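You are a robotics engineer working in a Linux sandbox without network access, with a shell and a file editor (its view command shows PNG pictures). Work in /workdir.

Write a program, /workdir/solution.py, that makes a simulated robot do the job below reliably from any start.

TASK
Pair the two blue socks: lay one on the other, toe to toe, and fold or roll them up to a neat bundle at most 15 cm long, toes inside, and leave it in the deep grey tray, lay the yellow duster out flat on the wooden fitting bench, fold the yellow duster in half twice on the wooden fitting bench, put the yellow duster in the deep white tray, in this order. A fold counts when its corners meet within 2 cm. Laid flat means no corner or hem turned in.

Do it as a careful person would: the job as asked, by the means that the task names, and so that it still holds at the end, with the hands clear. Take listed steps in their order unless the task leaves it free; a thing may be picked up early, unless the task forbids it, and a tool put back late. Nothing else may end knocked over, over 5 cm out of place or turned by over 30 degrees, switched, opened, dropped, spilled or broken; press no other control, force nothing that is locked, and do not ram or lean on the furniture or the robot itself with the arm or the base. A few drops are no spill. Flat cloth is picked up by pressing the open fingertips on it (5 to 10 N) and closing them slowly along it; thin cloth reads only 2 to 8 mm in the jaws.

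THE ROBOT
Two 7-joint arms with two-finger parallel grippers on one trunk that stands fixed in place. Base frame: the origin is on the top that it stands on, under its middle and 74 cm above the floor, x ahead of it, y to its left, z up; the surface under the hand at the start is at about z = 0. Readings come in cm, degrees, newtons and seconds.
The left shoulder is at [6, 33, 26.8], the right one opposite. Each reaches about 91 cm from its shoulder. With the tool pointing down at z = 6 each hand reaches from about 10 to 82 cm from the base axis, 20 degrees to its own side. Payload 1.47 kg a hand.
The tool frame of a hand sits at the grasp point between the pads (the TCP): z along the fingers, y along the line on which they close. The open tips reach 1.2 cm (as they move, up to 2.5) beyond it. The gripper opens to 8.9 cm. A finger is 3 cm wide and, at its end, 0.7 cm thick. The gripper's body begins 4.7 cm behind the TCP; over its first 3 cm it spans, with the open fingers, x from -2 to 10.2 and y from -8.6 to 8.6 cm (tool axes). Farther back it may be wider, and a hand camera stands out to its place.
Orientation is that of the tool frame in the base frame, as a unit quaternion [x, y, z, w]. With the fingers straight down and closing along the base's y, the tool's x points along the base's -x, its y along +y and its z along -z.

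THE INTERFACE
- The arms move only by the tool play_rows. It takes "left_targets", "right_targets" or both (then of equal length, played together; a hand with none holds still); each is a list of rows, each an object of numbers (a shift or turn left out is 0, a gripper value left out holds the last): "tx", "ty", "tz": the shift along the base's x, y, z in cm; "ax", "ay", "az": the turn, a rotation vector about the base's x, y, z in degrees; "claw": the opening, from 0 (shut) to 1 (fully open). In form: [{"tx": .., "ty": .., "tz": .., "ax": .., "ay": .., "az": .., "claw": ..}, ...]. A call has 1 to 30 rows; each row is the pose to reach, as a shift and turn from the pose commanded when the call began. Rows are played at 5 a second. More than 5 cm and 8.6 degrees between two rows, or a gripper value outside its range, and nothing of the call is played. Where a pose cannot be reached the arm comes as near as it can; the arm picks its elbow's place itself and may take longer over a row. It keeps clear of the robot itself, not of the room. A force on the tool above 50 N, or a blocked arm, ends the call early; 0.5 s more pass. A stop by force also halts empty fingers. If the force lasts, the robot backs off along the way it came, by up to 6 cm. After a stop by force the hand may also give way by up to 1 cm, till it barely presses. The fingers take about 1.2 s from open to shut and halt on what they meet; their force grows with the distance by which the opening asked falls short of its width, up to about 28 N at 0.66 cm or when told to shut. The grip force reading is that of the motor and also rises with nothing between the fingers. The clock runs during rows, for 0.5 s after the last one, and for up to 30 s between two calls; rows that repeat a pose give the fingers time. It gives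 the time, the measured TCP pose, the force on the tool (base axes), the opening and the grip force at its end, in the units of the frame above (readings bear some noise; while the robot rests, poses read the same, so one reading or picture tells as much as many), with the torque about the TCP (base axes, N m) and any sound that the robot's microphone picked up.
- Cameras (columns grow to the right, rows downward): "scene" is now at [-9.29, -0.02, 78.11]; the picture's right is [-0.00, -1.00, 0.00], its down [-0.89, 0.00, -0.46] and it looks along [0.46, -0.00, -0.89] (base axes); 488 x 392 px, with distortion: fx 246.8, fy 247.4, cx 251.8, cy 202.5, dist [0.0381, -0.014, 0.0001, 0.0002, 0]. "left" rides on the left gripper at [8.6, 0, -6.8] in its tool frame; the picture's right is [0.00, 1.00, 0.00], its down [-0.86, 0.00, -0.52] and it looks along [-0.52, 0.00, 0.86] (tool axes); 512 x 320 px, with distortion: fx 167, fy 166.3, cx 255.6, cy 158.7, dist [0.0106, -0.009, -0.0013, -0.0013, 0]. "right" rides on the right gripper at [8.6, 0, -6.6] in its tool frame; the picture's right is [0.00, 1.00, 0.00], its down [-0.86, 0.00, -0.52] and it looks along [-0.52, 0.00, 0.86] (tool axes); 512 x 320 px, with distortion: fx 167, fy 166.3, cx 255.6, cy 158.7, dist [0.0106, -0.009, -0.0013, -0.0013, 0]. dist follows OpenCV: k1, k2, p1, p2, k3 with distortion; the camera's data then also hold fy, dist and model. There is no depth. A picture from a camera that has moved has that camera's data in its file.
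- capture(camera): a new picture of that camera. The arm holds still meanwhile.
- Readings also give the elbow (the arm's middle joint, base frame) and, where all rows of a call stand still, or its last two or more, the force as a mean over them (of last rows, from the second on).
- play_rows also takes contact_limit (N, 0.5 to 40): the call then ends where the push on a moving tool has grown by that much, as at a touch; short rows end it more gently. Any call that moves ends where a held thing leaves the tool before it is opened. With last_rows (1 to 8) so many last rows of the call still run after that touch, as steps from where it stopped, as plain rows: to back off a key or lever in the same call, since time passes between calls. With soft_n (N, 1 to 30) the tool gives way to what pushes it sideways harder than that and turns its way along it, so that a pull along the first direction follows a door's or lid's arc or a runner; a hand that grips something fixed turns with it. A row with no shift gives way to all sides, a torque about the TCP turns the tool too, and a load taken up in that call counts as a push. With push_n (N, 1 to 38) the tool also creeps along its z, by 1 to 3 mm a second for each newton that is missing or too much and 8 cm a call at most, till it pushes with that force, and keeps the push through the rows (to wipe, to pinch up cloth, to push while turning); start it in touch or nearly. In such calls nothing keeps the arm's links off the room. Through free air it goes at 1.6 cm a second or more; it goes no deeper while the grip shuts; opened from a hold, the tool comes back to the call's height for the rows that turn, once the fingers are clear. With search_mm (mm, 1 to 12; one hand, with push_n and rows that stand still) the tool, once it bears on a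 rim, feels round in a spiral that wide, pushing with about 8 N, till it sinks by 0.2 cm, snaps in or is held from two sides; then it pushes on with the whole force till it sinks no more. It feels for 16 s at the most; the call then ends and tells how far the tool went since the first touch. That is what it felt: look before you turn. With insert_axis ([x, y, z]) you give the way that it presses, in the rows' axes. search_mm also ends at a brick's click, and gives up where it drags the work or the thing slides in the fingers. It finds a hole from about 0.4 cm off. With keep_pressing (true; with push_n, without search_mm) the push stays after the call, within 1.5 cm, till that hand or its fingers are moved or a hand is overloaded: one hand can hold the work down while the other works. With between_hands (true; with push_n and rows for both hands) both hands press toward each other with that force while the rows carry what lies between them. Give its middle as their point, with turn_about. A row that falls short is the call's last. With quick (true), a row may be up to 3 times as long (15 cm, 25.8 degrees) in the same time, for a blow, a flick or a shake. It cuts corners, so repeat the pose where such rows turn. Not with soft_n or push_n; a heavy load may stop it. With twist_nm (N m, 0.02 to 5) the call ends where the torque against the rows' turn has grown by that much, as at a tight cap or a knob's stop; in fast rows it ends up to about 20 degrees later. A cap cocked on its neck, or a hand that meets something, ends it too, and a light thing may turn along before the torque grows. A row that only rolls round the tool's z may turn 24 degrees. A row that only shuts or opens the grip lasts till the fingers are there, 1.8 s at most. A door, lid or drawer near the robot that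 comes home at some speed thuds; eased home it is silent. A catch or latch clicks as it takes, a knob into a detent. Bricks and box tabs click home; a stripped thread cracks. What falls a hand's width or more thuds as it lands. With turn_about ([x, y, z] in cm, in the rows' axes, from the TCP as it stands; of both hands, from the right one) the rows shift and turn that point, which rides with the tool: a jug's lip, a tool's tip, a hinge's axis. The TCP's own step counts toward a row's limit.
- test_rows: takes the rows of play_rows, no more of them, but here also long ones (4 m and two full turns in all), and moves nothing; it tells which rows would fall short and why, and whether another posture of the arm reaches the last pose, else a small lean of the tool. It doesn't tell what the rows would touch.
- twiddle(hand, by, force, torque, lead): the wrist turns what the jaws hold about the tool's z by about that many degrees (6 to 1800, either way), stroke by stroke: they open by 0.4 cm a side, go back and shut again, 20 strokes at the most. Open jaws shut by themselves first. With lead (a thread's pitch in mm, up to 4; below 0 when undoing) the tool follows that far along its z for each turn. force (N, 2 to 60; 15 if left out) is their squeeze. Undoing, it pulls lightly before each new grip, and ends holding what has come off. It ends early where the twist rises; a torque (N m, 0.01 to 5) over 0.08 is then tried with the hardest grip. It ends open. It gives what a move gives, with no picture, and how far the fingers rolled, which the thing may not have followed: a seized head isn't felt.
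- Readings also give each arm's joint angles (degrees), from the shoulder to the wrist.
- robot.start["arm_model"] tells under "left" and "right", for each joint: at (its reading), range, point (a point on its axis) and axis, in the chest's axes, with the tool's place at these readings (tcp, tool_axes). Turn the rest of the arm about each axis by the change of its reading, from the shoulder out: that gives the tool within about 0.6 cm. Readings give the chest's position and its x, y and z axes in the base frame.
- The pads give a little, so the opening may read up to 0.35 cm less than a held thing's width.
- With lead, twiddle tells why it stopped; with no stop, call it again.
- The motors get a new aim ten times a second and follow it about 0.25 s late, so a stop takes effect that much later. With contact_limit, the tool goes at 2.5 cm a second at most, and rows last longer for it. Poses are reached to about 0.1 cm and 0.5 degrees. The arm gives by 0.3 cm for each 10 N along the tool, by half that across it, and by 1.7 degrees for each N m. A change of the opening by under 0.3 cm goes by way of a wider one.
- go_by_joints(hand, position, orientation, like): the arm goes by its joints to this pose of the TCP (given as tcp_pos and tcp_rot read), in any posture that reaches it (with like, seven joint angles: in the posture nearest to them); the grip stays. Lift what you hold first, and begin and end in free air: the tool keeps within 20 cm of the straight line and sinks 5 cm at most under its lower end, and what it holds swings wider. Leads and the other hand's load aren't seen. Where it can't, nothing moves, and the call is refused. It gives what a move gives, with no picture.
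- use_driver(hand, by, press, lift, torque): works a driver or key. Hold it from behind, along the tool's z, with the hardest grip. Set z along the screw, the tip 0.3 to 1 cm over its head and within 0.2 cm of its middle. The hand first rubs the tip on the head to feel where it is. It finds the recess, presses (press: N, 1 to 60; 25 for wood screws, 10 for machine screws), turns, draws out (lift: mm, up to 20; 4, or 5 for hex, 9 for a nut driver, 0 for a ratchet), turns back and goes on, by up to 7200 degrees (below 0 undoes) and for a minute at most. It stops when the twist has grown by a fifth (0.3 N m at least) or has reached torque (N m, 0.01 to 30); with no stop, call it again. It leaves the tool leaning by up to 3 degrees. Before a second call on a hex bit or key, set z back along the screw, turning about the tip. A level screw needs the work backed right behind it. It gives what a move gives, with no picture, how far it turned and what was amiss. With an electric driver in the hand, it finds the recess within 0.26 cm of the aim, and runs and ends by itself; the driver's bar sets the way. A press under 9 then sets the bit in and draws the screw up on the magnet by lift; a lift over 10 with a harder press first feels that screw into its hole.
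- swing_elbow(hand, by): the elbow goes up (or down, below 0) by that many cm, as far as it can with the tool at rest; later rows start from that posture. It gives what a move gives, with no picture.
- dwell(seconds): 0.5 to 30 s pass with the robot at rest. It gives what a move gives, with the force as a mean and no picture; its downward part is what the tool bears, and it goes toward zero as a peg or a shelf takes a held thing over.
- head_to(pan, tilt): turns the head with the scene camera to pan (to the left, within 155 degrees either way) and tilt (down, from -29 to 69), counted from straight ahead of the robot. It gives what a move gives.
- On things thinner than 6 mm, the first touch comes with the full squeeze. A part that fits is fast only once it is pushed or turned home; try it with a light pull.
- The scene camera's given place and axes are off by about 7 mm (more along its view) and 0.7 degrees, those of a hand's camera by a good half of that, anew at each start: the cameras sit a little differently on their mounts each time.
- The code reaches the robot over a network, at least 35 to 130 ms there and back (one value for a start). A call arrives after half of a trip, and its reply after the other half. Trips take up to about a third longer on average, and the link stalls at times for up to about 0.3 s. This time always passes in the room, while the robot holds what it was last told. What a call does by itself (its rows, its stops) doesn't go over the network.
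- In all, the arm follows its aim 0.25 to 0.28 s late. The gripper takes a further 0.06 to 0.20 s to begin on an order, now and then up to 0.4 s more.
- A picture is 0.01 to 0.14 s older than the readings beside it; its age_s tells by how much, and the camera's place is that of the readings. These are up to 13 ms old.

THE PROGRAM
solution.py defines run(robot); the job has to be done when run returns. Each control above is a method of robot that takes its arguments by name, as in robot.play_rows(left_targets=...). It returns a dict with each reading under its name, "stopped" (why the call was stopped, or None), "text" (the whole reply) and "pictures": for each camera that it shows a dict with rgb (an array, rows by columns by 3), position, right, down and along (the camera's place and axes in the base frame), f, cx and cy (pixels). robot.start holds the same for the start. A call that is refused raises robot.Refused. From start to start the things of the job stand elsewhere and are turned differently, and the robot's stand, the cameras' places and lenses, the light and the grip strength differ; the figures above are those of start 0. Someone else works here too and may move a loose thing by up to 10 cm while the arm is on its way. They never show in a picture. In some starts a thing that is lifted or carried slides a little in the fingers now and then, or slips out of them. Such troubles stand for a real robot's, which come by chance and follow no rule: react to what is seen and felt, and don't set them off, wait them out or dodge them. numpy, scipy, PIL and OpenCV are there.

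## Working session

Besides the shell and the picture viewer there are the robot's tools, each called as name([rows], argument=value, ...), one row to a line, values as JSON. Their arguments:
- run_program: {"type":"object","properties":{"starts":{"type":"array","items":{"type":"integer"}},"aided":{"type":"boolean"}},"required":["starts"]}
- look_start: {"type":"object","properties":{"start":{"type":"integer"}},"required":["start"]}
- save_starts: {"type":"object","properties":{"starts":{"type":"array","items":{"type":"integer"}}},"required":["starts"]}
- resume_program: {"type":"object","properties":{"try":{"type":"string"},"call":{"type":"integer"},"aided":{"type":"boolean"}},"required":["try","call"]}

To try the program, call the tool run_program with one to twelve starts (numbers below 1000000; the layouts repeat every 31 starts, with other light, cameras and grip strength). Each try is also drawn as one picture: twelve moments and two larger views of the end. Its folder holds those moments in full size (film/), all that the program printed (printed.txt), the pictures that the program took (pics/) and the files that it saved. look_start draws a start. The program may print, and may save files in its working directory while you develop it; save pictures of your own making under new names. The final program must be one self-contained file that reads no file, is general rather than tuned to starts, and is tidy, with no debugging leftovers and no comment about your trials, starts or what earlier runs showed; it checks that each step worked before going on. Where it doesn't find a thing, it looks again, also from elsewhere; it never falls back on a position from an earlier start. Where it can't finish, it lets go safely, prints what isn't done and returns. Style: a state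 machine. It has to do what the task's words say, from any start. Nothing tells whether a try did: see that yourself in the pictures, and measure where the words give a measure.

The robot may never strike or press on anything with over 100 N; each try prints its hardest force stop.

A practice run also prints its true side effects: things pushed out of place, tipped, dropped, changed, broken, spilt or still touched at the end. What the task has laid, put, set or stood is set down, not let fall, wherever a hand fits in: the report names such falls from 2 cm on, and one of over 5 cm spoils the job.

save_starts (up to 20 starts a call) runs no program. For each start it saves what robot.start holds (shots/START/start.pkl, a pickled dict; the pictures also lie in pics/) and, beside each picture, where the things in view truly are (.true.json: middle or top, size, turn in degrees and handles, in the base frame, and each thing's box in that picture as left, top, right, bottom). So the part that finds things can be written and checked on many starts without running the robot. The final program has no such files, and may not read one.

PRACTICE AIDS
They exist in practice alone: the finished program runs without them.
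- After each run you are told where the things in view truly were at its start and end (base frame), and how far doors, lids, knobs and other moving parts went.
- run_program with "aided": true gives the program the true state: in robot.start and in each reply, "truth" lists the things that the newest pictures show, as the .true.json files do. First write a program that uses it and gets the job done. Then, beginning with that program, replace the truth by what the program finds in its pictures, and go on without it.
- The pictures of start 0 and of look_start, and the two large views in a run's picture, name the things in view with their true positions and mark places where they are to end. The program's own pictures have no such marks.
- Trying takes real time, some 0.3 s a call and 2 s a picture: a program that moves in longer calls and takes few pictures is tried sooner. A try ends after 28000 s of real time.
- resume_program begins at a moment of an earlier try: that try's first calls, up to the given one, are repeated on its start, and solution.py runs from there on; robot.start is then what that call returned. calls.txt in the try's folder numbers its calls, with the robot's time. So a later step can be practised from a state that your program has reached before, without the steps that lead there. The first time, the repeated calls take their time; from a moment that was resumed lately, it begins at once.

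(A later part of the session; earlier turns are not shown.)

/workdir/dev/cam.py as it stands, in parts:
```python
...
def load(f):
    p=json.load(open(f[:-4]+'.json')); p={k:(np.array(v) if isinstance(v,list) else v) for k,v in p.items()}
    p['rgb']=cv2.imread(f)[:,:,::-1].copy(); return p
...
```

```bash
cd /workdir; cat src/b_vision.py
```

```text
# --------------------------------------------------------------------------------------------
# Pictures
# --------------------------------------------------------------------------------------------

class Grid:
    """A square raster on a level plane; rows run along x and columns along y."""

    def __init__(self, centre, half, cell):
        self.cell = cell
        self.origin = np.asarray(centre, float) - half
        steps = np.arange(int(2 * half / cell) + 1) * cell
        self.points = np.stack(np.meshgrid(self.origin[0] + steps, self.origin[1] + steps, indexing="ij"), -1)

    def sample(self, values, xy, outside=0.0):
        index = np.moveaxis((np.asarray(xy, float) - self.origin) / self.cell, -1, 0)
        flat = ndimage.map_coordinates(values.astype(np.float32), index.reshape(2, -1), order=1, cval=outside)
        return flat.reshape(index.shape[1:])

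    def blobs(self, mask, least_area):
        """The connected parts of a mask, largest first."""
        labels, count = ndimage.label(mask)
        areas = np.bincount(labels.ravel(), minlength=count + 1)[1:] * self.cell ** 2
        return [labels == i + 1 for i in np.argsort(-areas) if areas[i] >= least_area]

    def outline(self, mask, spacing):
        """Evenly spaced points anticlockwise round a blob."""
        contours = cv2.findContours(mask.astype(np.uint8), cv2.RETR_EXTERNAL, cv2.CHAIN_APPROX_NONE)[0]
        points = self.origin + max(contours, key=len)[:, 0, ::-1] * self.cell
        points = ndimage.gaussian_filter1d(points, 1.2, axis=0, mode="wrap")
        if cross(points, np.roll(points, -1, axis=0)).sum() < 0:
            points = points[::-1]
        loop = np.vstack([points, points[:1]])
        run = np.r_[0.0, np.cumsum(norm(np.diff(loop, axis=0)))]
        marks = np.linspace(0, run[-1], max(int(run[-1] / spacing), 8), endpoint=False)
        return np.stack([np.interp(marks, run, loop[:, k]) for k in range(2)], -1)


class View:
    """One picture with the place of its camera."""

    def __init__(self, picture):
        self.rgb = np.asarray(picture["rgb"], np.float32)
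        self.position = np.array(picture["position"], float)
        self.axes = np.array([picture["right"], picture["down"], picture["along"]], float)
        self.focal = np.array([picture["f"], picture.get("fy", picture["f"])], float)
        self.middle = np.array([picture["cx"], picture["cy"]], float)
        self.lens = np.array(picture.get("dist", np.zeros(5)), float)
        self.blocked = np.zeros(self.rgb.shape[:2], bool)

    def project(self, points):
        local = (np.asarray(points, float) - self.position) @ self.axes.T
        depth = np.maximum(local[..., 2], 1e-3)
        x, y = local[..., 0] / depth, local[..., 1] / depth
        k1, k2, p1, p2, k3 = self.lens
        r2 = np.minimum(x * x + y * y, 4.5)
        gain = 1 + r2 * (k1 + r2 * (k2 + r2 * k3))
        bent = np.stack([x * gain + 2 * p1 * x * y + p2 * (r2 + 2 * x * x),
                         y * gain + p1 * (r2 + 2 * y * y) + 2 * p2 * x * y], -1)
        return np.where(local[..., 2:] > 0.5, np.clip(bent * self.focal + self.middle, -1e4, 1e4), -1e4)

    def from_above(self, grid, z):
        """The colours of a level plane as seen from above, and where that plane is in view."""
        points = np.dstack([grid.points, np.full(grid.points.shape[:2], z)])
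        pixels = self.project(points).astype(np.float32)
        colours = cv2.remap(cv2.GaussianBlur(self.rgb, (0, 0), 0.6), pixels, None, cv2.INTER_LINEAR)
        seen = cv2.remap((~self.blocked).astype(np.float32), pixels, None, cv2.INTER_LINEAR) > 0.99
        return colours + 4.0, seen

    def block_fingers(self, tcp, rotation, opening):
        """Marks the parts of a hand camera's picture that its own gripper covers."""
        canvas = np.zeros(self.blocked.shape, np.uint8)
        end = finger_length(opening)
        for side in (-1, 1):
            corners = [[x, side * (opening / 2 + y), z] for x in (-1.7, 1.7)
                       for y, z in ((-0.15, end + 0.15), (1.1, end + 0.15), (-0.3, -4.7), (4.4, -4.7), (2.0, end - 2.5))]
            pixels = self.project(tcp + rotation.apply(corners))
            cv2.fillConvexPoly(canvas, cv2.convexHull(pixels.round().astype(np.int32)), 1)
        canvas[int(self.project(tcp + rotation.apply([2.0, 0.0, -4.4]))[1]):] = 1
        self.blocked = canvas > 0

    def mount_error(self, tcp, rotation):
        """How far a hand camera sits from its given place, in tool axes, judged by where its open
        fingertips appear. None if they do not stand out from what is behind them."""
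        def expected(error):
            marks = []
            for side in (-1, 1):
                near = self.project(tcp + rotation.apply([1.43, side * (OPEN / 2 + 0.49), 1.2] - error))
                far = self.project(tcp + rotation.apply([-1.0, side * OPEN / 2, 1.2] - error))
                marks += [near[0], near[1], far[0]]
            return np.array(marks)

        found = []
        for side, (u, v, _) in zip((-1, 1), expected(np.zeros(3)).round().astype(int).reshape(2, 3)):
            window = cv2.GaussianBlur(self.rgb[v - 16:v + 44, u - 28:u + 28].max(axis=2), (0, 0), 0.6)
            window = cv2.resize(window, None, fx=4, fy=4, interpolation=cv2.INTER_CUBIC)
            dark, light = np.percentile(window, [12, 60])
            labels, _ = ndimage.label(window < (dark + light) / 2)
            if light < 1.6 * dark or not labels[-1].any():
                return None
            rows, columns = np.nonzero(labels == np.bincount(labels[-1])[1:].argmax() + 1)
            innermost = columns.max() + 1 if side < 0 else columns.min()
            found += [(columns[rows < rows.min() + 10].mean() + 0.5) / 4 + u - 28.5,
                      rows.min() / 4 + v - 16.5, innermost / 4 + u - 28.5]
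        fit = least_squares(lambda error: expected(error) - found, np.zeros(3))
        return fit.x if np.abs(fit.fun).max() < 1.5 and norm(fit.x) < 2.0 else None


def is_yellow(colours):
    red, green, blue = np.moveaxis(colours, -1, 0)
    fair = (green > 1.9 * blue) & (red < 1.55 * green) & (red > green) & (red > 35)
    return ndimage.binary_propagation(fair & (green > 2.25 * blue), mask=fair)


def is_blue(colours):
    red, green, blue = np.moveaxis(colours, -1, 0)
    sure = (blue > 1.42 * red) & (blue > 1.17 * green) & (blue > 30)
    sure = ndimage.binary_opening(sure, iterations=2)
    return ndimage.binary_dilation(sure, iterations=4, mask=blue > red)


@dataclass
class Corner:
    """A corner of an outline."""
    xy: np.ndarray
    inward: np.ndarray      # along its bisector
    angle: float
    legs: tuple             # how far the outline runs straight before and after it
    blunt: float            # how far the outline stays from the point
    index: int

    def quality(self):
        """Near 1 for a sharp right angle with straight sides, as a cloth's own corner has."""
        sides = np.clip(np.array(self.legs) / 6.0, 0.0, 1.0) ** 0.7
        return float(np.exp(-((self.angle - 88) / 20) ** 2 - (max(self.blunt - 0.3, 0.0) / 0.45) ** 2) * sides.prod())


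class Shape:
    """A patch of cloth as seen from above."""
    SPACING = 0.2

    def __init__(self, grid, mask, seen):
        self.grid, self.mask = grid, ndimage.binary_fill_holes(mask)
        self.points = grid.points[self.mask]
        self.area = len(self.points) * grid.cell ** 2
        self.centre = self.points.mean(axis=0)
        self.outline = grid.outline(self.mask, self.SPACING)
        self.unseen = grid.sample(ndimage.binary_erosion(seen, iterations=3), self.outline) < 0.5
        self.whole = not self.unseen.any()
        self.box = Box.around(self.outline)

    def arc(self, index, start, end):
        """The outline from start to end cm after the point with this index."""
        first, last = round(start / self.SPACING), round(end / self.SPACING)
        step = 1 if last >= first else -1
        return self.outline[(index + np.arange(first, last + step, step)) % len(self.outline)]

    def straight_run(self, index, sign):
        length = 2.0
        while length < 40:
            points = self.arc(index, sign * 0.7, sign * (length + 0.5))
            middle, along = fit_line(points)
            if np.abs(cross(points - middle, along)).max() > 0.2 + 0.01 * length:
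                break
            length += 0.5
        return length

    def corners(self, widest=140.0):
        span = round(1.8 / self.SPACING)
        before = np.roll(self.outline, span, axis=0) - self.outline
        after = np.roll(self.outline, -span, axis=0) - self.outline
        angles = np.degrees(np.arctan2(cross(after, before), (after * before).sum(axis=1))) % 360
        sharpest = angles == ndimage.minimum_filter1d(angles, 2 * span + 1, mode="wrap")
        hidden = ndimage.maximum_filter1d(self.unseen.astype(int), 2 * span + 1, mode="wrap") > 0
        found = []
        for i in np.nonzero(sharpest & (angles < widest) & ~hidden)[0]:
            legs = [self.straight_run(i, sign) for sign in (-1, 1)]
            back, ahead = (fit_line(self.arc(i, sign * 0.7, sign * min(max(leg - 0.5, 2.0), 4.5)))
                           for sign, leg in zip((-1, 1), legs))
            point = meet(back, ahead)
            blunt = float(norm(self.arc(i, -1.5, 1.5) - point).min())
            found.append(Corner(point if blunt < 0.7 else self.outline[i], direction(back[1] + ahead[1]),
                                (heading(back[1]) - heading(ahead[1])) % 360, tuple(legs), blunt, int(i)))
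        return found


def cloth_in(view, colour, around, z=0.3, half=34.0, least_area=25.0):
    """The patches of a colour within a square on the bench, largest first."""
    grid = Grid(around, half, 0.1)
    colours, seen = view.from_above(grid, z)
    return [Shape(grid, blob, seen) for blob in grid.blobs(colour(colours) & seen, least_area)]
```

```bash
cd /workdir; cat src/c_arms.py; cat dev/tail.py; cat dev/build.sh dev/lg.sh
```

```text
# --------------------------------------------------------------------------------------------
# Arms
# --------------------------------------------------------------------------------------------

class Arms:
    """Moves, pinches and looks with either hand or both. Paths are given as {hand: [Pose, ...]}."""

    def __init__(self, robot):
        self.robot = robot
        self.reading = robot.start
        self.aim = {hand: self.measured(hand) for hand in HANDS}
        self.opening = {hand: OPEN for hand in HANDS}
        self.mount_errors = {hand: [] for hand in HANDS}

    def measured(self, hand):
        return np.array(self.reading[hand + "_tcp_pos"], float), Rotation.from_quat(self.reading[hand + "_tcp_rot"])

    def force(self, hand):
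        return np.array(self.reading.get(hand + "_mean force", self.reading[hand + "_ft_force"]), float)

    def width(self, hand):
        return float(self.reading[hand + "_gripper_width"])

    def pose(self, hand):
        return unwound(hand, Pose.of_tool(*self.aim[hand], self.opening[hand]))

    def play(self, rows, **options):
        """Plays up to 30 poses a hand and returns why the call was stopped, if it was."""
        targets, ends = {}, {}
        for hand, poses in rows.items():
            position, rotation = self.aim[hand]
            targets[hand + "_targets"] = [
                dict(zip(("tx", "ty", "tz", "ax", "ay", "az", "claw"), map(float, (
                    *(pose.tcp(self.opening[hand]) - position),
                    *(pose.rotation() * rotation.inv()).as_rotvec(degrees=True), self.opening[hand] / OPEN))))
                for pose in poses]
            ends[hand] = poses[-1].tcp(self.opening[hand]), poses[-1].rotation()
        try:
            self.reading = self.robot.play_rows(**targets, **options)
        except self.robot.Refused as refusal:
            raise Setback(f"a move was refused: {refusal}")
        stopped = self.reading["stopped"]
        for hand, (position, rotation) in ends.items():
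            real = self.measured(hand)
            astray = norm(real[0] - position) > 0.8 or np.degrees((real[1] * rotation.inv()).magnitude()) > 3
            self.aim[hand] = real if stopped or astray else (position, rotation)
            if not stopped and norm(real[0] - position) > 2.0:
                stopped = f"the {hand} hand fell short"
        return stopped

    def rows_along(self, paths, step):
        rows = {hand: [] for hand in paths}
        last = {hand: self.pose(hand) for hand in paths}
        for goals in zip(*paths.values()):
            goals = {hand: unwound(hand, goal) for hand, goal in zip(paths, goals)}
            count = 1
            for hand, goal in goals.items():
                swing = np.hypot(goal.turn - last[hand].turn, norm(goal.lean - last[hand].lean))
                way = norm(goal.tcp(0.0) - last[hand].tcp(0.0))
                count = max(count, int(np.ceil(way / step)), int(np.ceil(swing / 7.8)))
            for hand, goal in goals.items():
                rows[hand] += [last[hand].toward(goal, k / count) for k in range(1, count + 1)]
            last = goals
        return rows

    def glide(self, paths, step=4.4, opening=None):
        """Moves through the poses, step cm a row at most. Both hands pass their poses together."""
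        if opening is not None:
            self.opening.update({hand: opening for hand in paths})
        rows = self.rows_along({hand: [within_reach(hand, p) for p in path] for hand, path in paths.items()}, step)
        for first in range(0, len(next(iter(rows.values()))), 30):
            stopped = self.play({hand: poses[first:first + 30] for hand, poses in rows.items()})
            if stopped:
                raise Setback(stopped)

    def feel(self, goals, step, force):
        """Moves toward the goals until a hand meets that much resistance; tells whether one did."""
        rows = self.rows_along({hand: [goal] for hand, goal in goals.items()}, step)
        for first in range(0, len(next(iter(rows.values()))), 30):
            stopped = self.play({hand: poses[first:first + 30] for hand, poses in rows.items()}, contact_limit=force)
            if stopped and "as much as was asked" in stopped:
                return True
            if stopped:
                raise Setback(stopped)
        return False

    def route(self, hand, goal, height):
        """Five poses that lead to the goal at a safe height, round the arm's own base."""
        start, goal = self.pose(hand), unwound(hand, within_reach(hand, goal))
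        base = SHOULDER[hand][:2]
        least = min(norm(start.xy - base), norm(goal.xy - base), 30.0)
        height = min(height, max(start.z, goal.z)) if norm(goal.xy - start.xy) < 3 else height
        path = [replace(start, z=max(start.z, height))]
        for share in (0.25, 0.5, 0.75, 1.0):
            pose = start.toward(goal, share)
            path.append(replace(pose, xy=base + direction(pose.xy - base) * max(norm(pose.xy - base), least),
                                z=max(pose.z, height)))
        return path + [goal]

    def travel(self, goals, height=9.0, opening=None, step=4.4):
        self.glide({hand: self.route(hand, goal, height) for hand, goal in goals.items()}, step, opening)

    def set_jaws(self, poses, opening):
        self.opening.update({hand: opening for hand in poses})
        stopped = self.play({hand: [pose] for hand, pose in poses.items()})
        if stopped:
            raise Setback(stopped)

    def pinch(self, grips, opening, top=1.0):
        """Presses the open fingertips on cloth that is no higher than top and closes them along it."""
        self.glide({hand: [replace(grip, z=top + 0.3)] for hand, grip in grips.items()}, 3.0, opening)
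        pressed = {}
        for hand, grip in grips.items():
            self.feel({hand: replace(grip, z=-0.3)}, 0.4, 3.5)
            surface = Pose.of_tool(*self.measured(hand), opening).z
            pressed[hand] = replace(grip, z=surface - 0.18)
        self.set_jaws(pressed, 0.0)
        self.check_hold(grips)

    def check_hold(self, hands):
        for hand in hands:
            if self.width(hand) < 0.15:
                raise Setback(f"the {hand} hand holds nothing")

    def let_go(self, hands, opening=3.0, wipe=None):
        """Opens the jaws and rises, first sliding by the shift that wipe gives for a hand."""
        poses = {hand: self.pose(hand) for hand in hands}
        self.set_jaws(poses, opening)
        if wipe:
            poses = {hand: pose.shifted(wipe[hand]) for hand, pose in poses.items()}
            self.glide({hand: [pose] for hand, pose in poses.items()}, 1.2)
        self.glide({hand: [pose.shifted(up=3), pose.shifted(up=8)] for hand, pose in poses.items()}, 2.7)

    def picture(self, camera):
        view = View(self.robot.capture(camera=camera)["pictures"][camera])
        return view if camera == "scene" else self.corrected(view, camera)

    def corrected(self, view, hand):
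        tcp, rotation = self.measured(hand)
        if self.width(hand) > OPEN - 0.1:
            error = view.mount_error(tcp, rotation)
            if error is not None:
                self.mount_errors[hand].append(error)
        if self.mount_errors[hand]:
            view.position = view.position + rotation.apply(np.median(self.mount_errors[hand], axis=0))
        view.block_fingers(tcp, rotation, self.width(hand))
        return view

    @staticmethod
    def lookout(hand, xy, turn, height):
        """The pose from which the hand's camera has a point in the middle of its free view."""
        outward = direction(xy - SHOULDER[hand][:2])
        best = None
        for slant in (0, 8, -8, 16, -16, 24, 32, 40):
            pose = Pose(np.zeros(2), 0.0, turn, unit(turn) * 13.0 + outward * slant)
            offset = pose.tcp(OPEN) + pose.rotation().apply(CAMERA_IN_TOOL)
            pose = replace(pose, xy=xy - outward * height * np.tan(np.radians(slant)) - offset[:2], z=height - offset[2])
            margin = reach_margin(hand, pose.shifted(up=-1.3))
            if best is None or margin > best[0] + 0.1:
                best = margin, pose
            if margin >= 0:
                break
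        return best[1]

    def look(self, hand, xy, turn, height=36.0):
        self.travel({hand: self.lookout(hand, np.asarray(xy, float), turn, height)}, opening=OPEN)
        return self.picture(hand)


# ---- development aids ----
import os, time
np.set_printoptions(precision=2, suppress=True, linewidth=200)
START = int(os.getcwd().split('start')[-1].split('_')[0])
def log(*a):
    with open('log.txt','a') as f: print(*a,file=f)
class Spy:
    def __init__(s, robot):
        s.r=robot; s.start=robot.start; s.Refused=robot.Refused; s.n=0; s.truth=robot.start.get('truth'); s.t=0
    def __getattr__(s,name):
        def call(**k):
            t=time.time(); r=getattr(s.r,name)(**k); s.n+=1; s.t=r.get('time_s',s.t)
            hs=[h for h in HANDS if h+'_targets' in k or k.get('hand')==h]
            n=max([len(k.get(h+'_targets',[])) for h in HANDS])
            log(f"[{s.n}] {name} {n or ''} r{time.time()-t:.0f} t{r.get('time_s','')} {(r.get('stopped') or '')[:90]} {' '.join(r.get('pictures',{}))}", *[f"{h[0]} {r.get(h+'_tcp_pos')} F{r.get(h+'_ft_force')} w{r.get(h+'_gripper_width')} g{r.get(h+'_gripper_force')} E{np.round(r.get(h+'_elbow',0)).astype(int).tolist()} J{np.round(r.get(h+'_joint angles',0)).astype(int).tolist()}".replace(', ',',') for h in hs])
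            if name=='capture' and isinstance(r.get('truth'),list):
                s.truth=r['truth']
                for t in r['truth']:
                    if 'own_corners' in t and t['name'][:4] in WATCH: log('     T',t['name'][:4],t['own_corners'],'top',t['top_z'],'open',t['lies_open'])
            return r
        return call
WATCH=['blue','yell']
_pic=Arms.picture
def _picture(self,camera):
    v=_pic(self,camera); v.tag=f'{self.robot.n:03d}'
    import pickle; os.makedirs('views',exist_ok=True)
    pickle.dump(dict(v.__dict__,rgb=v.rgb.astype(np.uint8),blocked=np.packbits(v.blocked)),open(f'views/{v.tag}_{camera}_{NOTE[0]}.pkl','wb')); return v
Arms.picture=_picture
NOTE=['']
def note(t): NOTE[0]=t; log('==',t)
def run(robot):
    import traceback
    r=Spy(robot); log('start',START,time.ctime())
    try: main(r)
    except Exception as e: log(traceback.format_exc()); print('EXC',repr(e)[:100])
    log('end',time.ctime())
def V(*a): return np.array(a,float)
#!/bin/bash
cd /workdir; cat src/[a-y]_*.py "$@" > solution.py; python -m py_compile solution.py && wc -l solution.py
#!/bin/bash
# lg.sh START [run]: compact log of the newest run of that start
d=$(ls -d /workdir/runs/${2:-*}_start$1 | tail -1)
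sed -E 's/stopped in row//; s/; the c[a-z ]*  r/ r/; s/np.float64//g; s/array//g; s/([0-9]\.[0-9][0-9])[0-9]+/\1/g; s/play_rows/P/; s/the force on the tool changed by as much as was asked[^[]* ([lr]) \[/touch \1 [/' $d/log.txt | cut -c1-${W:-220}
```

```bash
cd /workdir; cat dev/t1.py dev/lays.py dev/e7.py; cat dev/sheet.py; ls runs | tail -20
```

```text
import sys,json,glob; 
src=''.join(open(f).read() for f in sorted(glob.glob('/workdir/src/[a-y]_*.py'))); exec(src)
np.set_printoptions(precision=2,suppress=True,linewidth=160)
def loadv(f):
    p=json.load(open(f[:-4]+'.json')); p['rgb']=cv2.imread(f)[:,:,::-1].copy(); return View(p)
def top(view,centre,half=20,z=0.3,cell=0.1):
    g=Grid(centre,half,cell); c,seen=view.from_above(g,z); im=np.clip(c-4,0,255).astype(np.uint8)[::-1,::-1].copy()
    im[~seen[::-1,::-1]]//=2
    n=im.shape[0]-1
    px=lambda p:(int(round(n-(p[1]-g.origin[1])/cell)),int(round(n-(p[0]-g.origin[0])/cell)))
    return im,px
def tile(ims,cols,out='/workdir/view/a.png'):
    h=max(i.shape[0] for i in ims); w=max(i.shape[1] for i in ims)
    ims=[np.pad(i,((0,h-i.shape[0]),(0,w-i.shape[1]),(0,0))) for i in ims]
    while len(ims)%cols: ims.append(np.zeros_like(ims[0]))
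    cv2.imwrite(out,np.vstack([np.hstack(ims[i:i+cols]) for i in range(0,len(ims),cols)])[:,:,::-1])
def text(im,t,p=(3,12),c=(255,0,0)): cv2.putText(im,t,p,0,0.42,c,1,cv2.LINE_AA)
def show_duster(v,around,half=21,cell=0.1):
    sh=cloth_in(v,is_yellow,around)
    if not sh: return top(v,around,half,cell=cell)[0]
    s=sh[0]; im,px=top(v,s.box.centre,half,cell=cell)
    for c in s.corners():
        cv2.circle(im,px(c.xy),2,(255,0,0),-1); text(im,f'{c.quality():.2f} {c.angle:.0f}',(px(c.xy)[0]-30,px(c.xy)[1]-5),(0,0,160))
    text(im,f'{s.area:.0f} {s.whole}'); return im
def layout(s):
    th={}
    for k in [s]+[x for x in map(int,__import__('os').listdir('/workdir/shots')) if x%31==s and x!=s]:
      for c in('scene','left','right'):
        for t in json.load(open(f'/workdir/shots/{k}/pics/000_{c}.true.json'))['things']:
            if 'bench' in t['name']: th['bench']=Box(np.array(t['top'][:2]),t['yaw'],np.array(t['size']))
            elif 'tray' in t['name']: th[t['name'].split()[1]]=Box(np.array(t.get('centre',t.get('top'))[:2]),t['yaw'],np.array([21.,20]) if 'white' in t['name'] else np.array([20.,19]))
            elif 'duster' in t['name']: th['duster']=t
    R=Room(th['bench']); R.trays={k:th[k] for k in('white','grey') if k in th}; R.duster=th['duster']; return R
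def draw(R,cell=0.4):
    im=np.full((330,420,3),255,np.uint8); px=lambda p:np.round(np.stack([(100-p[...,1])/cell,(110-p[...,0])/cell],-1)).astype(np.int32)
    cv2.fillPoly(im,[px(R.bench.corners())],(235,215,180))
    for t in R.trays.values(): cv2.fillPoly(im,[px(t.corners())],(130,130,130))
    for f in(*SHOULDER.values(),np.zeros(2)): cv2.circle(im,tuple(px(f[:2])),int(6.5/cell),(0,0,0),-1)
    cv2.circle(im,tuple(px(np.array(R.duster['centre'][:2]))),int(9/cell),(230,190,0),1)
    return im,px
WATCH=['yell']
def V(*a): return np.array(a,float)
def duster(A,hand,xy,turn,name):
    note(name); v=A.look(hand,xy,turn,38); s=cloth_in(v,is_yellow,xy)[0]
    log('area',round(s.area),s.whole,s.box(),[(c.xy.round(1).tolist(),round(c.quality(),2),round(c.angle)) for c in s.corners()]); return s
def grip_for(hand,c,close,w,inset,away=None,near=None):
    """close: inward closing direction"""
    off=wrap(heading(close)-heading(c.inward))
    if abs(off)<15: xy=c.xy+close*(w/2+inset)
    else: xy=c.xy+close*(w/2+inset)-left_of(close)*np.sign(off)*1.5
    opts=[Pose(xy,0,heading(close)+t) for t in(90,-90)]
    def sc(p):
        return min(reach_margin(hand,p),2)+(3*unit(p.turn)@away if away is not None else 0)-(abs(wrap(p.turn,wrist_of(hand,p)[1])-near)/90 if near is not None else 0)
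    return unwound(hand,max(opts,key=sc))
def refine(A,hand,grip,c):
    v=A.picture(hand); sh=cloth_in(v,is_yellow,c.xy,half=14,least_area=5)
    cs=[k for s in sh for k in s.corners() if norm(k.xy-c.xy)<2.0]
    if cs:
        k=min(cs,key=lambda k:norm(k.xy-c.xy)); log('refine',hand,k.xy-c.xy,round(k.quality(),2)); return grip.shifted(k.xy-c.xy)
    log('no refine'); return grip
def take(A,grips,cs,w,top=1.0):
    A.travel({h:g.shifted(unit(g.turn)*-2.5,up=7) for h,g in grips.items()},opening=OPEN)
    grips={h:refine(A,h,g,cs[h]) for h,g in grips.items()}
    A.glide({h:[g.shifted(up=5)] for h,g in grips.items()},opening=w,step=1.2)
    A.pinch(grips,w,top); return grips
def pair(s):
    cs=[c for c in s.corners() if c.quality()>0.05]; best=None
    for a in cs:
        for b in cs:
            e=a.xy-b.xy; L=norm(e)
            if not 15<L<33: continue
            if abs(wrap(heading(e)-90))>85: continue
            ra=norm(a.xy-SHOULDER['left'][:2]); rb=norm(b.xy-SHOULDER['right'][:2])
            if ra>70 or rb>70: continue
            sc=a.quality()*b.quality()*(1-0.3*abs(wrap(heading(e)-90))/90)
            if best is None or sc>best[0]: best=(sc,a,b)
    log('pair',best[0],best[1].xy,best[2].xy); return best[1:]
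def spread(A,s,C,d,P):
    a,b=pair(s); e=direction(a.xy-b.xy); cs=dict(left=a,right=b); sg=dict(left=1,right=-1)
    side=np.sign(cross(e,a.inward+b.inward))
    g={h:grip_for(h,cs[h],cs[h].inward,P['w'],P['inset'],away=e*sg[h]) for h in HANDS}
    g=take(A,g,cs,P['w'])
    mid=(g['left'].xy+g['right'].xy)/2; gap=norm(g['left'].xy-g['right'].xy); E=left_of(d)
    n=left_of(e)*side            # toward the body
    nn=left_of(E)*side           # the same after turning the edge to E
    d=-nn                        # lay so that the body trails as it lay
    turn={}
    for h in HANDS:
        want=heading(direction(nn-E*sg[h])); turn[h]=g[h].turn+wrap(want-heading(cs[h].inward))
    log('lay dir',d,turn,g)
    def at(m,z,gap,share=1.0):
        ee=unit(heading(e)+wrap(heading(E)-heading(e))*share)
        return {h:Pose(m+ee*sg[h]*gap/2,z,g[h].turn+(turn[h]-g[h].turn)*share) for h in HANDS}
    def path(*ps): return {h:[p[h] for p in ps] for h in HANDS}
    S=30; top=C-d*(S/2+P['run']-1.5)
    A.glide(path(at(mid+n*1,4,gap-1,0),at((mid+top)/2,20,gap-1.5,0.5),at(top,30,gap-1.5)),3.5)
    hit=A.feel(at(top,30,36),0.3,3.0); taut=norm(A.pose('left').xy-A.pose('right').xy); log('taut',hit,taut)
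    gap=taut-P['slack']; note('hang'); A.glide(path(at(top,30,gap))); A.picture('scene')
    end=C+d*(S/2-1.5)
    A.glide(path(at(top+d*6,27,gap),at(end-d*14,14,gap),at(end-d*4,3.5,gap),at(end,P['z'],gap)),P['step'])
    A.let_go(HANDS,P['w']+0.5,wipe={h:direction(d+E*sg[h])*P['wipe'] for h in HANDS} if P['wipe'] else None)
def park(A): A.travel({'right':Pose(V(26,-22),20,-20)},opening=OPEN)
def square(s):
    cs=sorted(s.corners(),key=lambda c:-c.quality())[:4]; return cs
def fold1(A,s,P):
    cs=square(s); m=s.box()[0]; sg=dict(left=1,right=-1)
    near=sorted(cs,key=lambda c:c.xy[0]*P['from']); src=dict(zip(HANDS,sorted(near[:2],key=lambda c:-c.xy[1]))); dst=dict(zip(HANDS,sorted(near[2:],key=lambda c:-c.xy[1])))
    e=direction(src['left'].xy-src['right'].xy); d=direction(sum(dst[h].xy-src[h].xy for h in HANDS)); w=P['fw']
    close={h:{'diag':src[h].inward,'along':d,'across':-e*sg[h]}[P['close']] for h in HANDS}
    g={h:grip_for(h,src[h],close[h],w,P['finset'],away=e*sg[h]+V(.3,0)) for h in HANDS}
    g0=g; g=take(A,g,src,w); paths={}
    for h in HANDS:
        off=g0[h].xy-src[h].xy; goal=dst[h].xy+off-2*d*(off@d)+d*P['over']; v=goal-g[h].xy; L=norm(v)
        turn=g[h].turn+(0 if P['close']!='diag' or not P.get('twist') else wrap(heading(dst[h].inward)-heading(src[h].inward)+180))
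        paths[h]=[Pose(g[h].xy+v*k-e*sg[h]*0.3*(k<1),z,g[h].turn+(turn-g[h].turn)*k,-d*P['lean']*max(0,k*1.5-.5)) for k,z in((0.04,3),(0.25,0.3*L),(0.5,0.42*L),(0.75,0.3*L),(0.93,4),(1,1.2))]
    A.glide(paths,2.5); A.picture('left')
    A.let_go(HANDS,w+0.5,wipe={h:d*P['fwipe'] for h in HANDS} if P['fwipe'] else None); return d
def fold2(A,s,P):
    m,(L,W),a=s.box(); d=unit(wrap(a,-90,180)); w=P['w2']; h='left'
    g=Pose(m-d*(L/2-w/2-P['in2']),0,wrap(heading(d)+90,0,180))
    A.travel({h:g.shifted(up=5)},opening=w); A.pinch({h:g},w,1.5)
    goal=m+d*(L/2-w/2-P['in2']+P['over']); v=goal-g.xy; L=norm(v)
    A.glide({h:[Pose(g.xy+v*k,z,g.turn,-d*P['lean']*max(0,k*1.5-.5)) for k,z in((0.04,3),(0.25,0.3*L),(0.5,0.42*L),(0.75,0.3*L),(0.93,4.5),(1,1.8))]},2.5); A.picture(h)
    A.let_go([h],w+0.5,wipe={h:d*P['fwipe']} if P['fwipe'] else None)
def run(robot):
    r=Spy(robot); A=Arms(r); k=START//31; log('start',START,time.ctime())
    for h in HANDS: A.corrected(View(robot.start['pictures'][h]),h)
    P=dict(w=3.0,inset=[0,0.5,-0.4][k%3],run=6,slack=0.8,z=[0.7,1.2][k%2],step=2.5,wipe=[0,2.5][k//6%2],
        close=['diag','along','across'][k//2%3],fw=[2.5,3.0][k%2],finset=-0.3,over=0,lean=[0,25][k%2],fwipe=[0,2.5][k//6%2],w2=3.5,in2=-0.4,twist=k>=6)
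    P['from']=1; log(P); C=V(39,0)
    park(A)
    s=duster(A,'left',V(50,57),[0,90,-90][k%3],'heap'); c=max(s.corners(),key=Corner.quality)
    g=grip_for('left',c,c.inward,3.0,P['inset'],near=0); g=take(A,dict(left=g),dict(left=c),3.0)['left']
    end=[V(41,-18),V(33,-16),V(48,-14),V(41,-18)][k%4]; dd=direction(end-g.xy); t=g.turn+wrap(heading(-dd)-heading(c.inward)); zz=[5,3,8][k//4%3]
    A.glide(dict(left=[g.shifted(up=3),Pose(g.xy+dd*12,zz,t),Pose(end-dd*5,zz,t),Pose(end,P['z'],t)]),3.5)
    A.let_go(['left'],3.5,wipe=dict(left=dd*P['wipe']) if P['wipe'] else None)
    for i in range(3):
        s=duster(A,'left',C,0,f'look{i}'); cs=square(s)
        if len(cs)==4 and cs[3].quality()>0.5 and s.area>820: break
        if i==2: return
        spread(A,s,C,V(1,0),P); park(A)
    fold1(A,s,P); park(A); s=duster(A,'left',C,0,'fold1')
    fold2(A,s,P); s=duster(A,'left',C,0,'fold2'); log(A.mount_errors, time.ctime())
import sys,glob,cv2,numpy as np,os
def sheet(files,out='view/a.png',cols=3,w=512,h=320):
    ims=[]
    for f in files:
        im=cv2.imread(f); s=min(w/im.shape[1],h/im.shape[0])
        im=cv2.resize(im,None,fx=s,fy=s,interpolation=cv2.INTER_AREA if s<1 else cv2.INTER_CUBIC)
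        c=np.zeros((h,w,3),np.uint8); c[:im.shape[0],:im.shape[1]]=im[:h,:w]
        cv2.putText(c,os.path.basename(f)[:-4],(3,14),0,0.5,(0,0,255),1,cv2.LINE_AA); ims.append(c)
    while len(ims)%cols: ims.append(np.zeros((h,w,3),np.uint8))
    cv2.imwrite(out,np.vstack([np.hstack(ims[i:i+cols]) for i in range(0,len(ims),cols)]))
if __name__=='__main__':
    a=sys.argv[1:]; cols=3;w=512;h=320;out='view/a.png'
    while a[0].startswith('-'):
        if a[0]=='-c': cols=int(a[1])
        if a[0]=='-w': w=int(a[1])
        if a[0]=='-h': h=int(a[1])
        if a[0]=='-o': out=a[1]
        a=a[2:]
    sheet(a,out,cols,w,h)
009_start217
009_start31
009_start62
009_start93
010_start126
010_start157
010_start188
010_start2
010_start219
010_start250
010_start281
010_start312
010_start33
010_start343
010_start64
010_start95
011_start19
012_start2
014_start250
014_start64
```

View /workdir/start0/pics/000_scene.png

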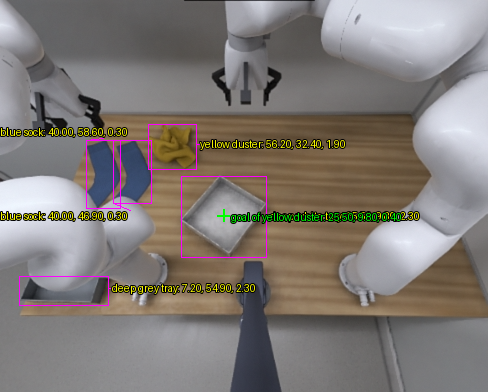

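```bash
cd /workdir; cat dev/e8.py; dev/lg.sh 250 | head -30; python -c "
import pickle
s=pickle.load(open('shots/0/start.pkl','rb'))
print(s.keys())
for h in('left','right'):
    print(h,[ (j['range']) for j in s['arm_model'][h]['joints']] if 'joints' in s['arm_model'][h] else s['arm_model'][h].keys())
for k in range(31):
    s=pickle.load(open(f'shots/{k}/start.pkl','rb'))
    print(k,s['left_tcp_pos'],[round(x) for x in s['left_joint angles']],s['right_tcp_pos'],[round(x) for x in s['right_joint angles']],s['head pan, tilt'])
" | sed 's/, /,/g'; ls runs/011_start19/pics runs/012_start2/pics
```

```text
def main(r):
    A=Arms(r); h='right'; log(r.start['right_joint angles'],r.start['right_elbow'])
    rows=A.rows_along({h:A.route(h,Pose(V(26,-22),20,-20),9)},4.4)[h]
    for p in rows[:10]: log(p)
    n=2 if START==64 else 12
    for i in range(0,12,n):
        if A.play({h:rows[i:i+n]}): log(A.reading['stopped']); break
start 250 Tue Dec 22 06:40:43 2026
[43.3, 2.3, 4.6, 97.7, -0.2, 80.0, -132.1] [10.44, -28.5, 55.9]
Pose(xy=([39.  ,  3.38]), z=31.66, turn=180.00, lean=([0., 0.]))
Pose(xy=([38.54,  2.47]), z=31.24, turn=172.85, lean=([0., 0.]))
Pose(xy=([38.07,  1.57]), z=30.83, turn=165.71, lean=([0., 0.]))
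Pose(xy=([37.61,  0.66]), z=30.41, turn=158.57, lean=([0., 0.]))
Pose(xy=([37.14, -0.25]), z=29.99, turn=151.42, lean=([0., 0.]))
Pose(xy=([36.68, -1.15]), z=29.58, turn=144.28, lean=([0., 0.]))
Pose(xy=([36.21, -2.06]), z=29.16, turn=137.14, lean=([0., 0.]))
Pose(xy=([35.75, -2.96]), z=28.74, turn=130.00, lean=([0., 0.]))
Pose(xy=([35.29, -3.87]), z=28.33, turn=122.85, lean=([0., 0.]))
Pose(xy=([34.82, -4.78]), z=27.91, turn=115.71, lean=([0., 0.]))
[1] P 12 r3 t2.8  12 (right hand): the arm was blocked (upper arm on something outside); the   r [34.96,-4.51,29.11] F[-0.7,0.5,0.2] w8.89 g0.0 E[4,-34,57] J[38,-14,6,121,1,73,-74]
 12 (right hand): the arm was blocked (upper arm on something outside); the commanded pose is now the measured one
end Tue Dec 22 06:40:46 2026
dict_keys(['stopped','text','time_s','left_tcp_pos','left_tcp_rot','left_ft_force','left_wrist_torque','left_gripper_width','left_gripper_force','left_joint angles','left_elbow','right_tcp_pos','right_tcp_rot','right_ft_force','right_wrist_torque','right_gripper_width','right_gripper_force','right_joint angles','right_elbow','chest position','chest axes','head pan,tilt','pictures','arm_model'])
left dict_keys(['at','range','point','axis','slides','tcp','tool_axes'])
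right dict_keys(['at','range','point','axis','slides','tcp','tool_axes'])
0 [38.22,45.22,30.49] [-47,-28,21,129,10,78,150] [46.23,1.78,32.08] [33,11,9,89,-2,81,-138] [-0.2,62.8]
1 [41.03,49.23,29.9] [-70,-24,38,123,14,76,142] [46.04,4.65,27.41] [38,14,6,92,-1,74,-136] [15.2,65.5]
2 [35.9,53.9,34.48] [-44,-22,7,119,3,83,142] [45.88,6.06,25.95] [40,16,5,91,-1,73,-135] [19.6,67.5]
3 [41.41,45.37,34.49] [-64,-26,35,117,15,84,147] [52.74,-8.25,21.48] [-16,17,48,104,-14,65,-142] [-21.7,68.8]
4 [38.85,50.67,30.73] [-35,-21,6,124,2,76,150] [38.69,5.96,31.24] [45,6,5,96,0,78,-130] [-1.8,63.2]
5 [43.89,49.96,32.05] [-38,-13,12,115,3,78,154] [32.04,1.12,34.12] [146,-43,-64,106,-38,95,-95] [-14.9,68.0]
6 [37.63,51.86,30.58] [-40,-22,8,125,3,76,147] [45.46,8.64,28.57] [43,19,5,82,-2,78,-132] [21.6,66.4]
7 [32.9,41.28,25.97] [-43,-42,20,145,14,76,149] [38.97,3.83,33.77] [44,3,4,95,0,82,-132] [0.3,62.3]
8 [44.06,46.53,25.17] [-77,-22,51,126,18,69,145] [38.78,5.33,31.25] [46,5,4,97,0,78,-130] [0.8,62.9]
9 [41.61,45.59,28.75] [-32,-20,11,127,4,73,157] [38.99,3.64,29.31] [43,3,5,103,0,74,-132] [-0.2,63.8]
10 [42.03,48.4,23.82] [-73,-22,44,130,16,66,143] [53.31,3.15,27.26] [25,25,17,77,-7,78,-138] [-16.6,67.9]
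11 [40.92,49.32,25.09] [-63,-21,34,130,12,68,144] [45.6,7.87,28.02] [41,18,6,85,-2,77,-133] [1.0,63.1]
12 [39.41,47.77,32.0] [-56,-25,26,123,11,80,146] [45.91,5.9,26.79] [-3,27,61,89,-24,78,-120] [-18.0,68.5]
13 [38.7,48.15,29.89] [-33,-23,7,128,3,75,152] [54.94,-33.01,29.87] [-102,-26,87,102,27,81,160] [19.9,66.0]
14 [39.82,46.1,33.8] [-44,-24,18,121,7,82,152] [46.27,1.01,33.28] [32,10,10,88,-2,82,-139] [12.9,64.7]
15 [42.47,47.96,24.55] [-74,-22,46,129,17,68,143] [46.11,4.04,24.75] [36,14,7,96,-2,70,-136] [-1.8,62.9]
16 [38.41,51.3,33.88] [-44,-21,12,119,4,82,146] [38.7,5.89,27.91] [46,6,4,102,0,73,-130] [20.3,67.8]
17 [32.34,48.4,28.09] [-45,-35,12,139,7,76,143] [46.18,2.48,32.59] [36,12,6,87,-1,82,-138] [21.1,68.3]
18 [42.91,50.97,31.37] [-46,-14,18,117,4,77,150] [46.18,2.81,27.41] [34,12,9,95,-2,74,-137] [-1.1,63.4]
19 [37.9,52.36,29.06] [-43,-21,10,127,4,74,146] [38.74,5.81,31.73] [43,6,8,96,-1,79,-130] [-0.8,63.7]
20 [36.32,52.79,31.4] [-47,-23,12,125,5,78,142] [45.84,6.36,23.95] [40,17,6,93,-2,70,-134] [-1.5,64.0]
21 [45.73,44.21,24.53] [-57,-15,38,126,10,66,156] [58.72,-6.94,21.59] [-3,28,37,88,-18,70,-143] [-25.6,68.8]
22 [34.87,36.04,33.47] [-53,-46,30,131,21,91,150] [46.31,0.61,23.78] [27,10,14,103,-3,67,-138] [22.4,68.3]
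23 [37.09,39.49,33.64] [-44,-35,23,128,13,85,154] [45.48,8.52,28.39] [43,19,4,83,-1,78,-133] [21.1,65.8]
24 [44.27,40.54,27.09] [-46,-20,30,127,10,71,160] [46.08,4.3,34.19] [-11,36,81,78,-35,94,-115] [-17.0,68.1]
25 [38.65,51.11,30.91] [-43,-21,12,124,4,77,147] [46.28,0.42,23.5] [-22,25,72,102,-25,71,-122] [-16.6,68.8]
26 [40.11,49.97,26.66] [-42,-19,14,129,5,69,149] [46.24,2.35,28.06] [33,11,9,94,-2,74,-137] [-1.7,63.5]
27 [39.04,44.72,33.78] [-41,-26,17,123,7,82,153] [53.4,0.35,23.82] [16,23,24,88,-9,72,-139] [-13.4,68.8]
28 [40.44,39.86,27.98] [-39,-27,23,132,11,74,158] [53.37,-1.93,24.64] [2,22,39,90,-14,73,-137] [-17.7,68.8]
29 [35.95,54.94,34.49] [-40,-21,4,118,1,82,143] [38.83,4.91,31.93] [45,4,4,97,0,79,-131] [21.2,68.1]
30 [39.85,50.16,30.75] [-56,-22,25,123,9,77,145] [38.67,6.22,30.91] [43,6,7,96,-1,78,-129] [10.7,67.1]
runs/011_start19/pics:
000_left.json
000_left.png
000_right.json
000_right.png
000_scene.json
000_scene.png

runs/012_start2/pics:
000_left.json
000_left.png
000_right.json
000_right.png
000_scene.json
000_scene.png
002_scene.json
002_scene.png
004_scene.json
004_scene.png
006_scene.json
006_scene.png
018_scene.json
018_scene.png
```

```bash
cd /workdir; python -c "
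import pickle
s=pickle.load(open('shots/0/start.pkl','rb'))
for h in('left','right'):
    print(h,s['arm_model'][h]['range'])
"; dev/lg.sh 2 012 | cut -c1-200; python dev/sheet.py -c 2 -w 488 -h 392 runs/012_start2/pics/00[0246]_scene.png
```

```text
left [[-175.0, 175.0], [-116.0, 118.0], [-175.0, 175.0], [-3.0, 181.0], [-175.0, 175.0], [-95.0, 178.0], [-175.0, 175.0]]
right [[-175.0, 175.0], [-116.0, 118.0], [-175.0, 175.0], [-3.0, 181.0], [-175.0, 175.0], [-95.0, 178.0], [-175.0, 175.0]]
start 2 Tue Dec 22 06:34:01 2026
[40.3, 16.2, 4.8, 91.2, -1.4, 72.6, -134.7] [15.72, -24.04, 53.64]
[1] head_to  r3 t2.4  
[2] capture  r2 t  scene
     T blue [[16.9, 88.0, 0.6], [34.3, 75.2, 0.2], [54.4, 85.1, 0.3], [50.6, 91.7, 0.6]] top 1.0 open 1.0
     T blue [[16.9, 76.3, 0.6], [34.3, 63.5, 0.2], [54.4, 73.4, 0.3], [50.6, 80.0, 0.6]] top 1.0 open 1.0
     T yell [[60.4, 63.7, 1.5], [59.6, 53.0, 0.3], [40.4, 51.5, 0.5], [55.3, 67.5, 1.5]] top 5.6 open 0.3
[3] head_to  r2 t4.0  
[4] capture  r1 t  scene
     T blue [[16.9, 88.0, 0.6], [34.3, 75.2, 0.2], [54.4, 85.1, 0.3], [50.6, 91.7, 0.6]] top 1.0 open 1.0
     T blue [[16.9, 76.3, 0.6], [34.3, 63.5, 0.2], [54.4, 73.4, 0.3], [50.6, 80.0, 0.6]] top 1.0 open 1.0
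     T yell [[60.4, 63.7, 1.5], [59.6, 53.0, 0.3], [40.4, 51.5, 0.5], [55.3, 67.5, 1.5]] top 5.6 open 0.3
[5] head_to  r2 t5.9  
[6] capture  r1 t  scene
     T blue [[16.9, 88.0, 0.6], [34.3, 75.2, 0.2], [54.4, 85.1, 0.3], [50.6, 91.7, 0.6]] top 1.0 open 1.0
     T blue [[16.9, 76.3, 0.6], [34.3, 63.5, 0.2], [54.4, 73.4, 0.3], [50.6, 80.0, 0.6]] top 1.0 open 1.0
     T yell [[60.4, 63.7, 1.5], [59.6, 53.0, 0.3], [40.4, 51.5, 0.5], [55.3, 67.5, 1.5]] top 5.6 open 0.3
== az 65 z 15
[7] P 1 r1 t7.0   r [44.57,4.74,25.89] F[-0.5,-0.4,-0.7] w8.88 g0.0 E[14,-25,54] J[40,12,5,96,-1,71,-135]
[8] P 3 r1 t8.3   r [44.5,4.78,16.2] F[0.4,0.4,0.5] w8.88 g0.0 E[16,-24,53] J[39,17,6,107,-2,57,-134]
[9] P 5 r1 t9.9   r [28.86,15.9,16.26] F[-0.1,-0.1,-0.1] w8.88 g0.0 E[13,-21,53] J[55,17,11,106,-4,57,-87]
[10] P 30 r4 t14.2  17 (right hand): the arm was blocked (upper arm on something outside); the   r [22.2,1.62,15.78] F[0.3,-0.3,0.9] w8.88 g0.1 E[5,-33,56] J[53,-11,12,141,3,51,-93]
== az 45 z 15
[11] P 4 r2 t15.7   r [28.84,15.88,15.49] F[0.4,-0.5,-0.2] w8.88 g0.1 E[14,-21,53] J[53,18,13,106,-5,57,-87]
[12] P 1 r1 t16.5   r [28.86,15.89,16.03] F[0.2,-0.1,-0.9] w8.88 g0.1 E[13,-21,53] J[53,18,13,106,-4,57,-87]
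[13] P 5 r1 t18.2   r [44.13,5.1,16.15] F[0.8,-0.1,-0.2] w8.88 g0.1 E[16,-24,53] J[40,17,5,106,-2,57,-89]
[14] P 30 r4 t23.3  19 (right hand): the arm was blocked (upper arm on something outside); the   r [32.01,-5.8,15.89] F[0.5,0.4,-1.5] w8.88 g0.1 E[5,-33,57] J[39,-12,7,142,2,51,-90]
[15] head_to  r2 t24.8  
[16] capture  r1 t  scene
     T blue [[16.9, 88.0, 0.6], [34.3, 75.2, 0.2], [54.4, 85.1, 0.3], [50.6, 91.7, 0.6]] top 1.0 open 1.0
     T blue [[16.9, 76.3, 0.6], [34.3, 63.5, 0.2], [54.4, 73.4, 0.3], [50.6, 80.0, 0.6]] top 1.0 open 1.0
     T yell [[60.4, 63.7, 1.5], [59.6, 53.0, 0.3], [40.4, 51.5, 0.5], [55.3, 67.5, 1.5]] top 5.6 open 0.3
== az 25 z 15
[17] P 5 r2 t26.6   r [43.4,6.02,15.71] F[0.3,-0.1,0.5] w8.88 g0.1 E[16,-24,53] J[39,18,8,106,-2,57,-87]
[18] P 1 r1 t27.4   r [43.37,5.95,16.15] F[0.4,0.2,0.5] w8.88 g0.1 E[16,-24,53] J[39,18,8,106,-2,57,-87]
[19] P 5 r2 t29.0   r [54.84,-10.1,16.1] F[1.1,-0.2,-0.1] w8.88 g0.1 E[19,-27,53] J[26,17,-1,106,0,57,-91]
[20] P 30 r5 t34.2  22 (right hand): the arm was blocked (upper arm on something outside); the   r [37.02,-18.58,15.93] F[0.4,-0.3,0.9] w8.88 g0.0 E[2,-35,56] J[28,-19,-3,148,-1,52,-89]
== az 5 z 15
[21] P 5 r3 t36.0   r [55.01,-10.26,15.86] F[0.9,-1.5,0.9] w8.88 g0.1 E[19,-27,53] J[27,18,-2,105,1,58,-91]
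[22] P 1 r1 t36.9   r [55.02,-10.32,16.2] F[1.1,1.0,-0.1] w8.88 g0.0 E[19,-27,53] J[27,18,-2,105,1,58,-91]
[23] P 5 r2 t38.5   r [59.8,-28.31,16.25] F[0.4,-0.4,0.8] w8.88 g0.0 E[20,-31,53] J[14,18,-10,105,4,58,-93]
[24] P 30 r3 t41.3  12 (right hand): the arm was blocked (forearm on something outside) r [50.38,-28.62,16.0] F[-0.1,0.5,0.1] w8.88 g0.1 E[12,-32,56] J[15,1,-10,127,0,53,-90]
== az 45 z 30
[25] P 3 r2 t42.7   r [59.81,-27.89,16.01] F[0.0,0.3,-0.1] w8.88 g0.0 E[20,-31,53] J[14,18,-9,105,3,58,-92]
[26] P 4 r2 t44.2   r [59.73,-27.83,31.22] F[0.1,-0.3,0.2] w8.88 g0.0 E[18,-31,54] J[13,13,-8,86,2,82,-92]
[27] P 10 r3 t46.8   r [44.31,5.05,31.19] F[-0.1,-0.7,-0.9] w8.88 g0.1 E[15,-25,54] J[34,14,12,86,-2,81,-88]
[28] P 30 r5 t52.0  16 (right hand): the arm was blocked (upper arm on something outside); the   r [34.13,-4.04,31.12] F[0.8,-0.1,-0.9] w8.88 g0.0 E[4,-33,57] J[34,-14,10,117,3,78,-91]
== az 15 z 30
[29] P 4 r2 t53.5   r [43.68,5.81,30.99] F[0.1,0.2,0.0] w8.88 g0.0 E[15,-25,54] J[36,14,12,86,-2,82,-87]
[30] P 1 r1 t54.3   r [43.66,5.78,31.09] F[0.5,0.0,-0.2] w8.88 g0.0 E[15,-25,54] J[36,14,12,86,-2,81,-87]
[31] P 8 r2 t56.5   r [58.12,-18.95,31.18] F[1.0,-0.2,0.0] w8.88 g0.0 E[17,-30,54] J[17,13,-2,86,0,82,-90]
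[32] P 30 r6 t62.8  25 (right hand): the arm was blocked (upper arm on something outside); the   r [36.92,-24.83,31.06] F[-0.2,-0.8,-0.9] w8.88 g0.1 E[-4,-35,55] J[12,-30,2,131,1,80,-91]
end Tue Dec 22 06:35:09 2026
```

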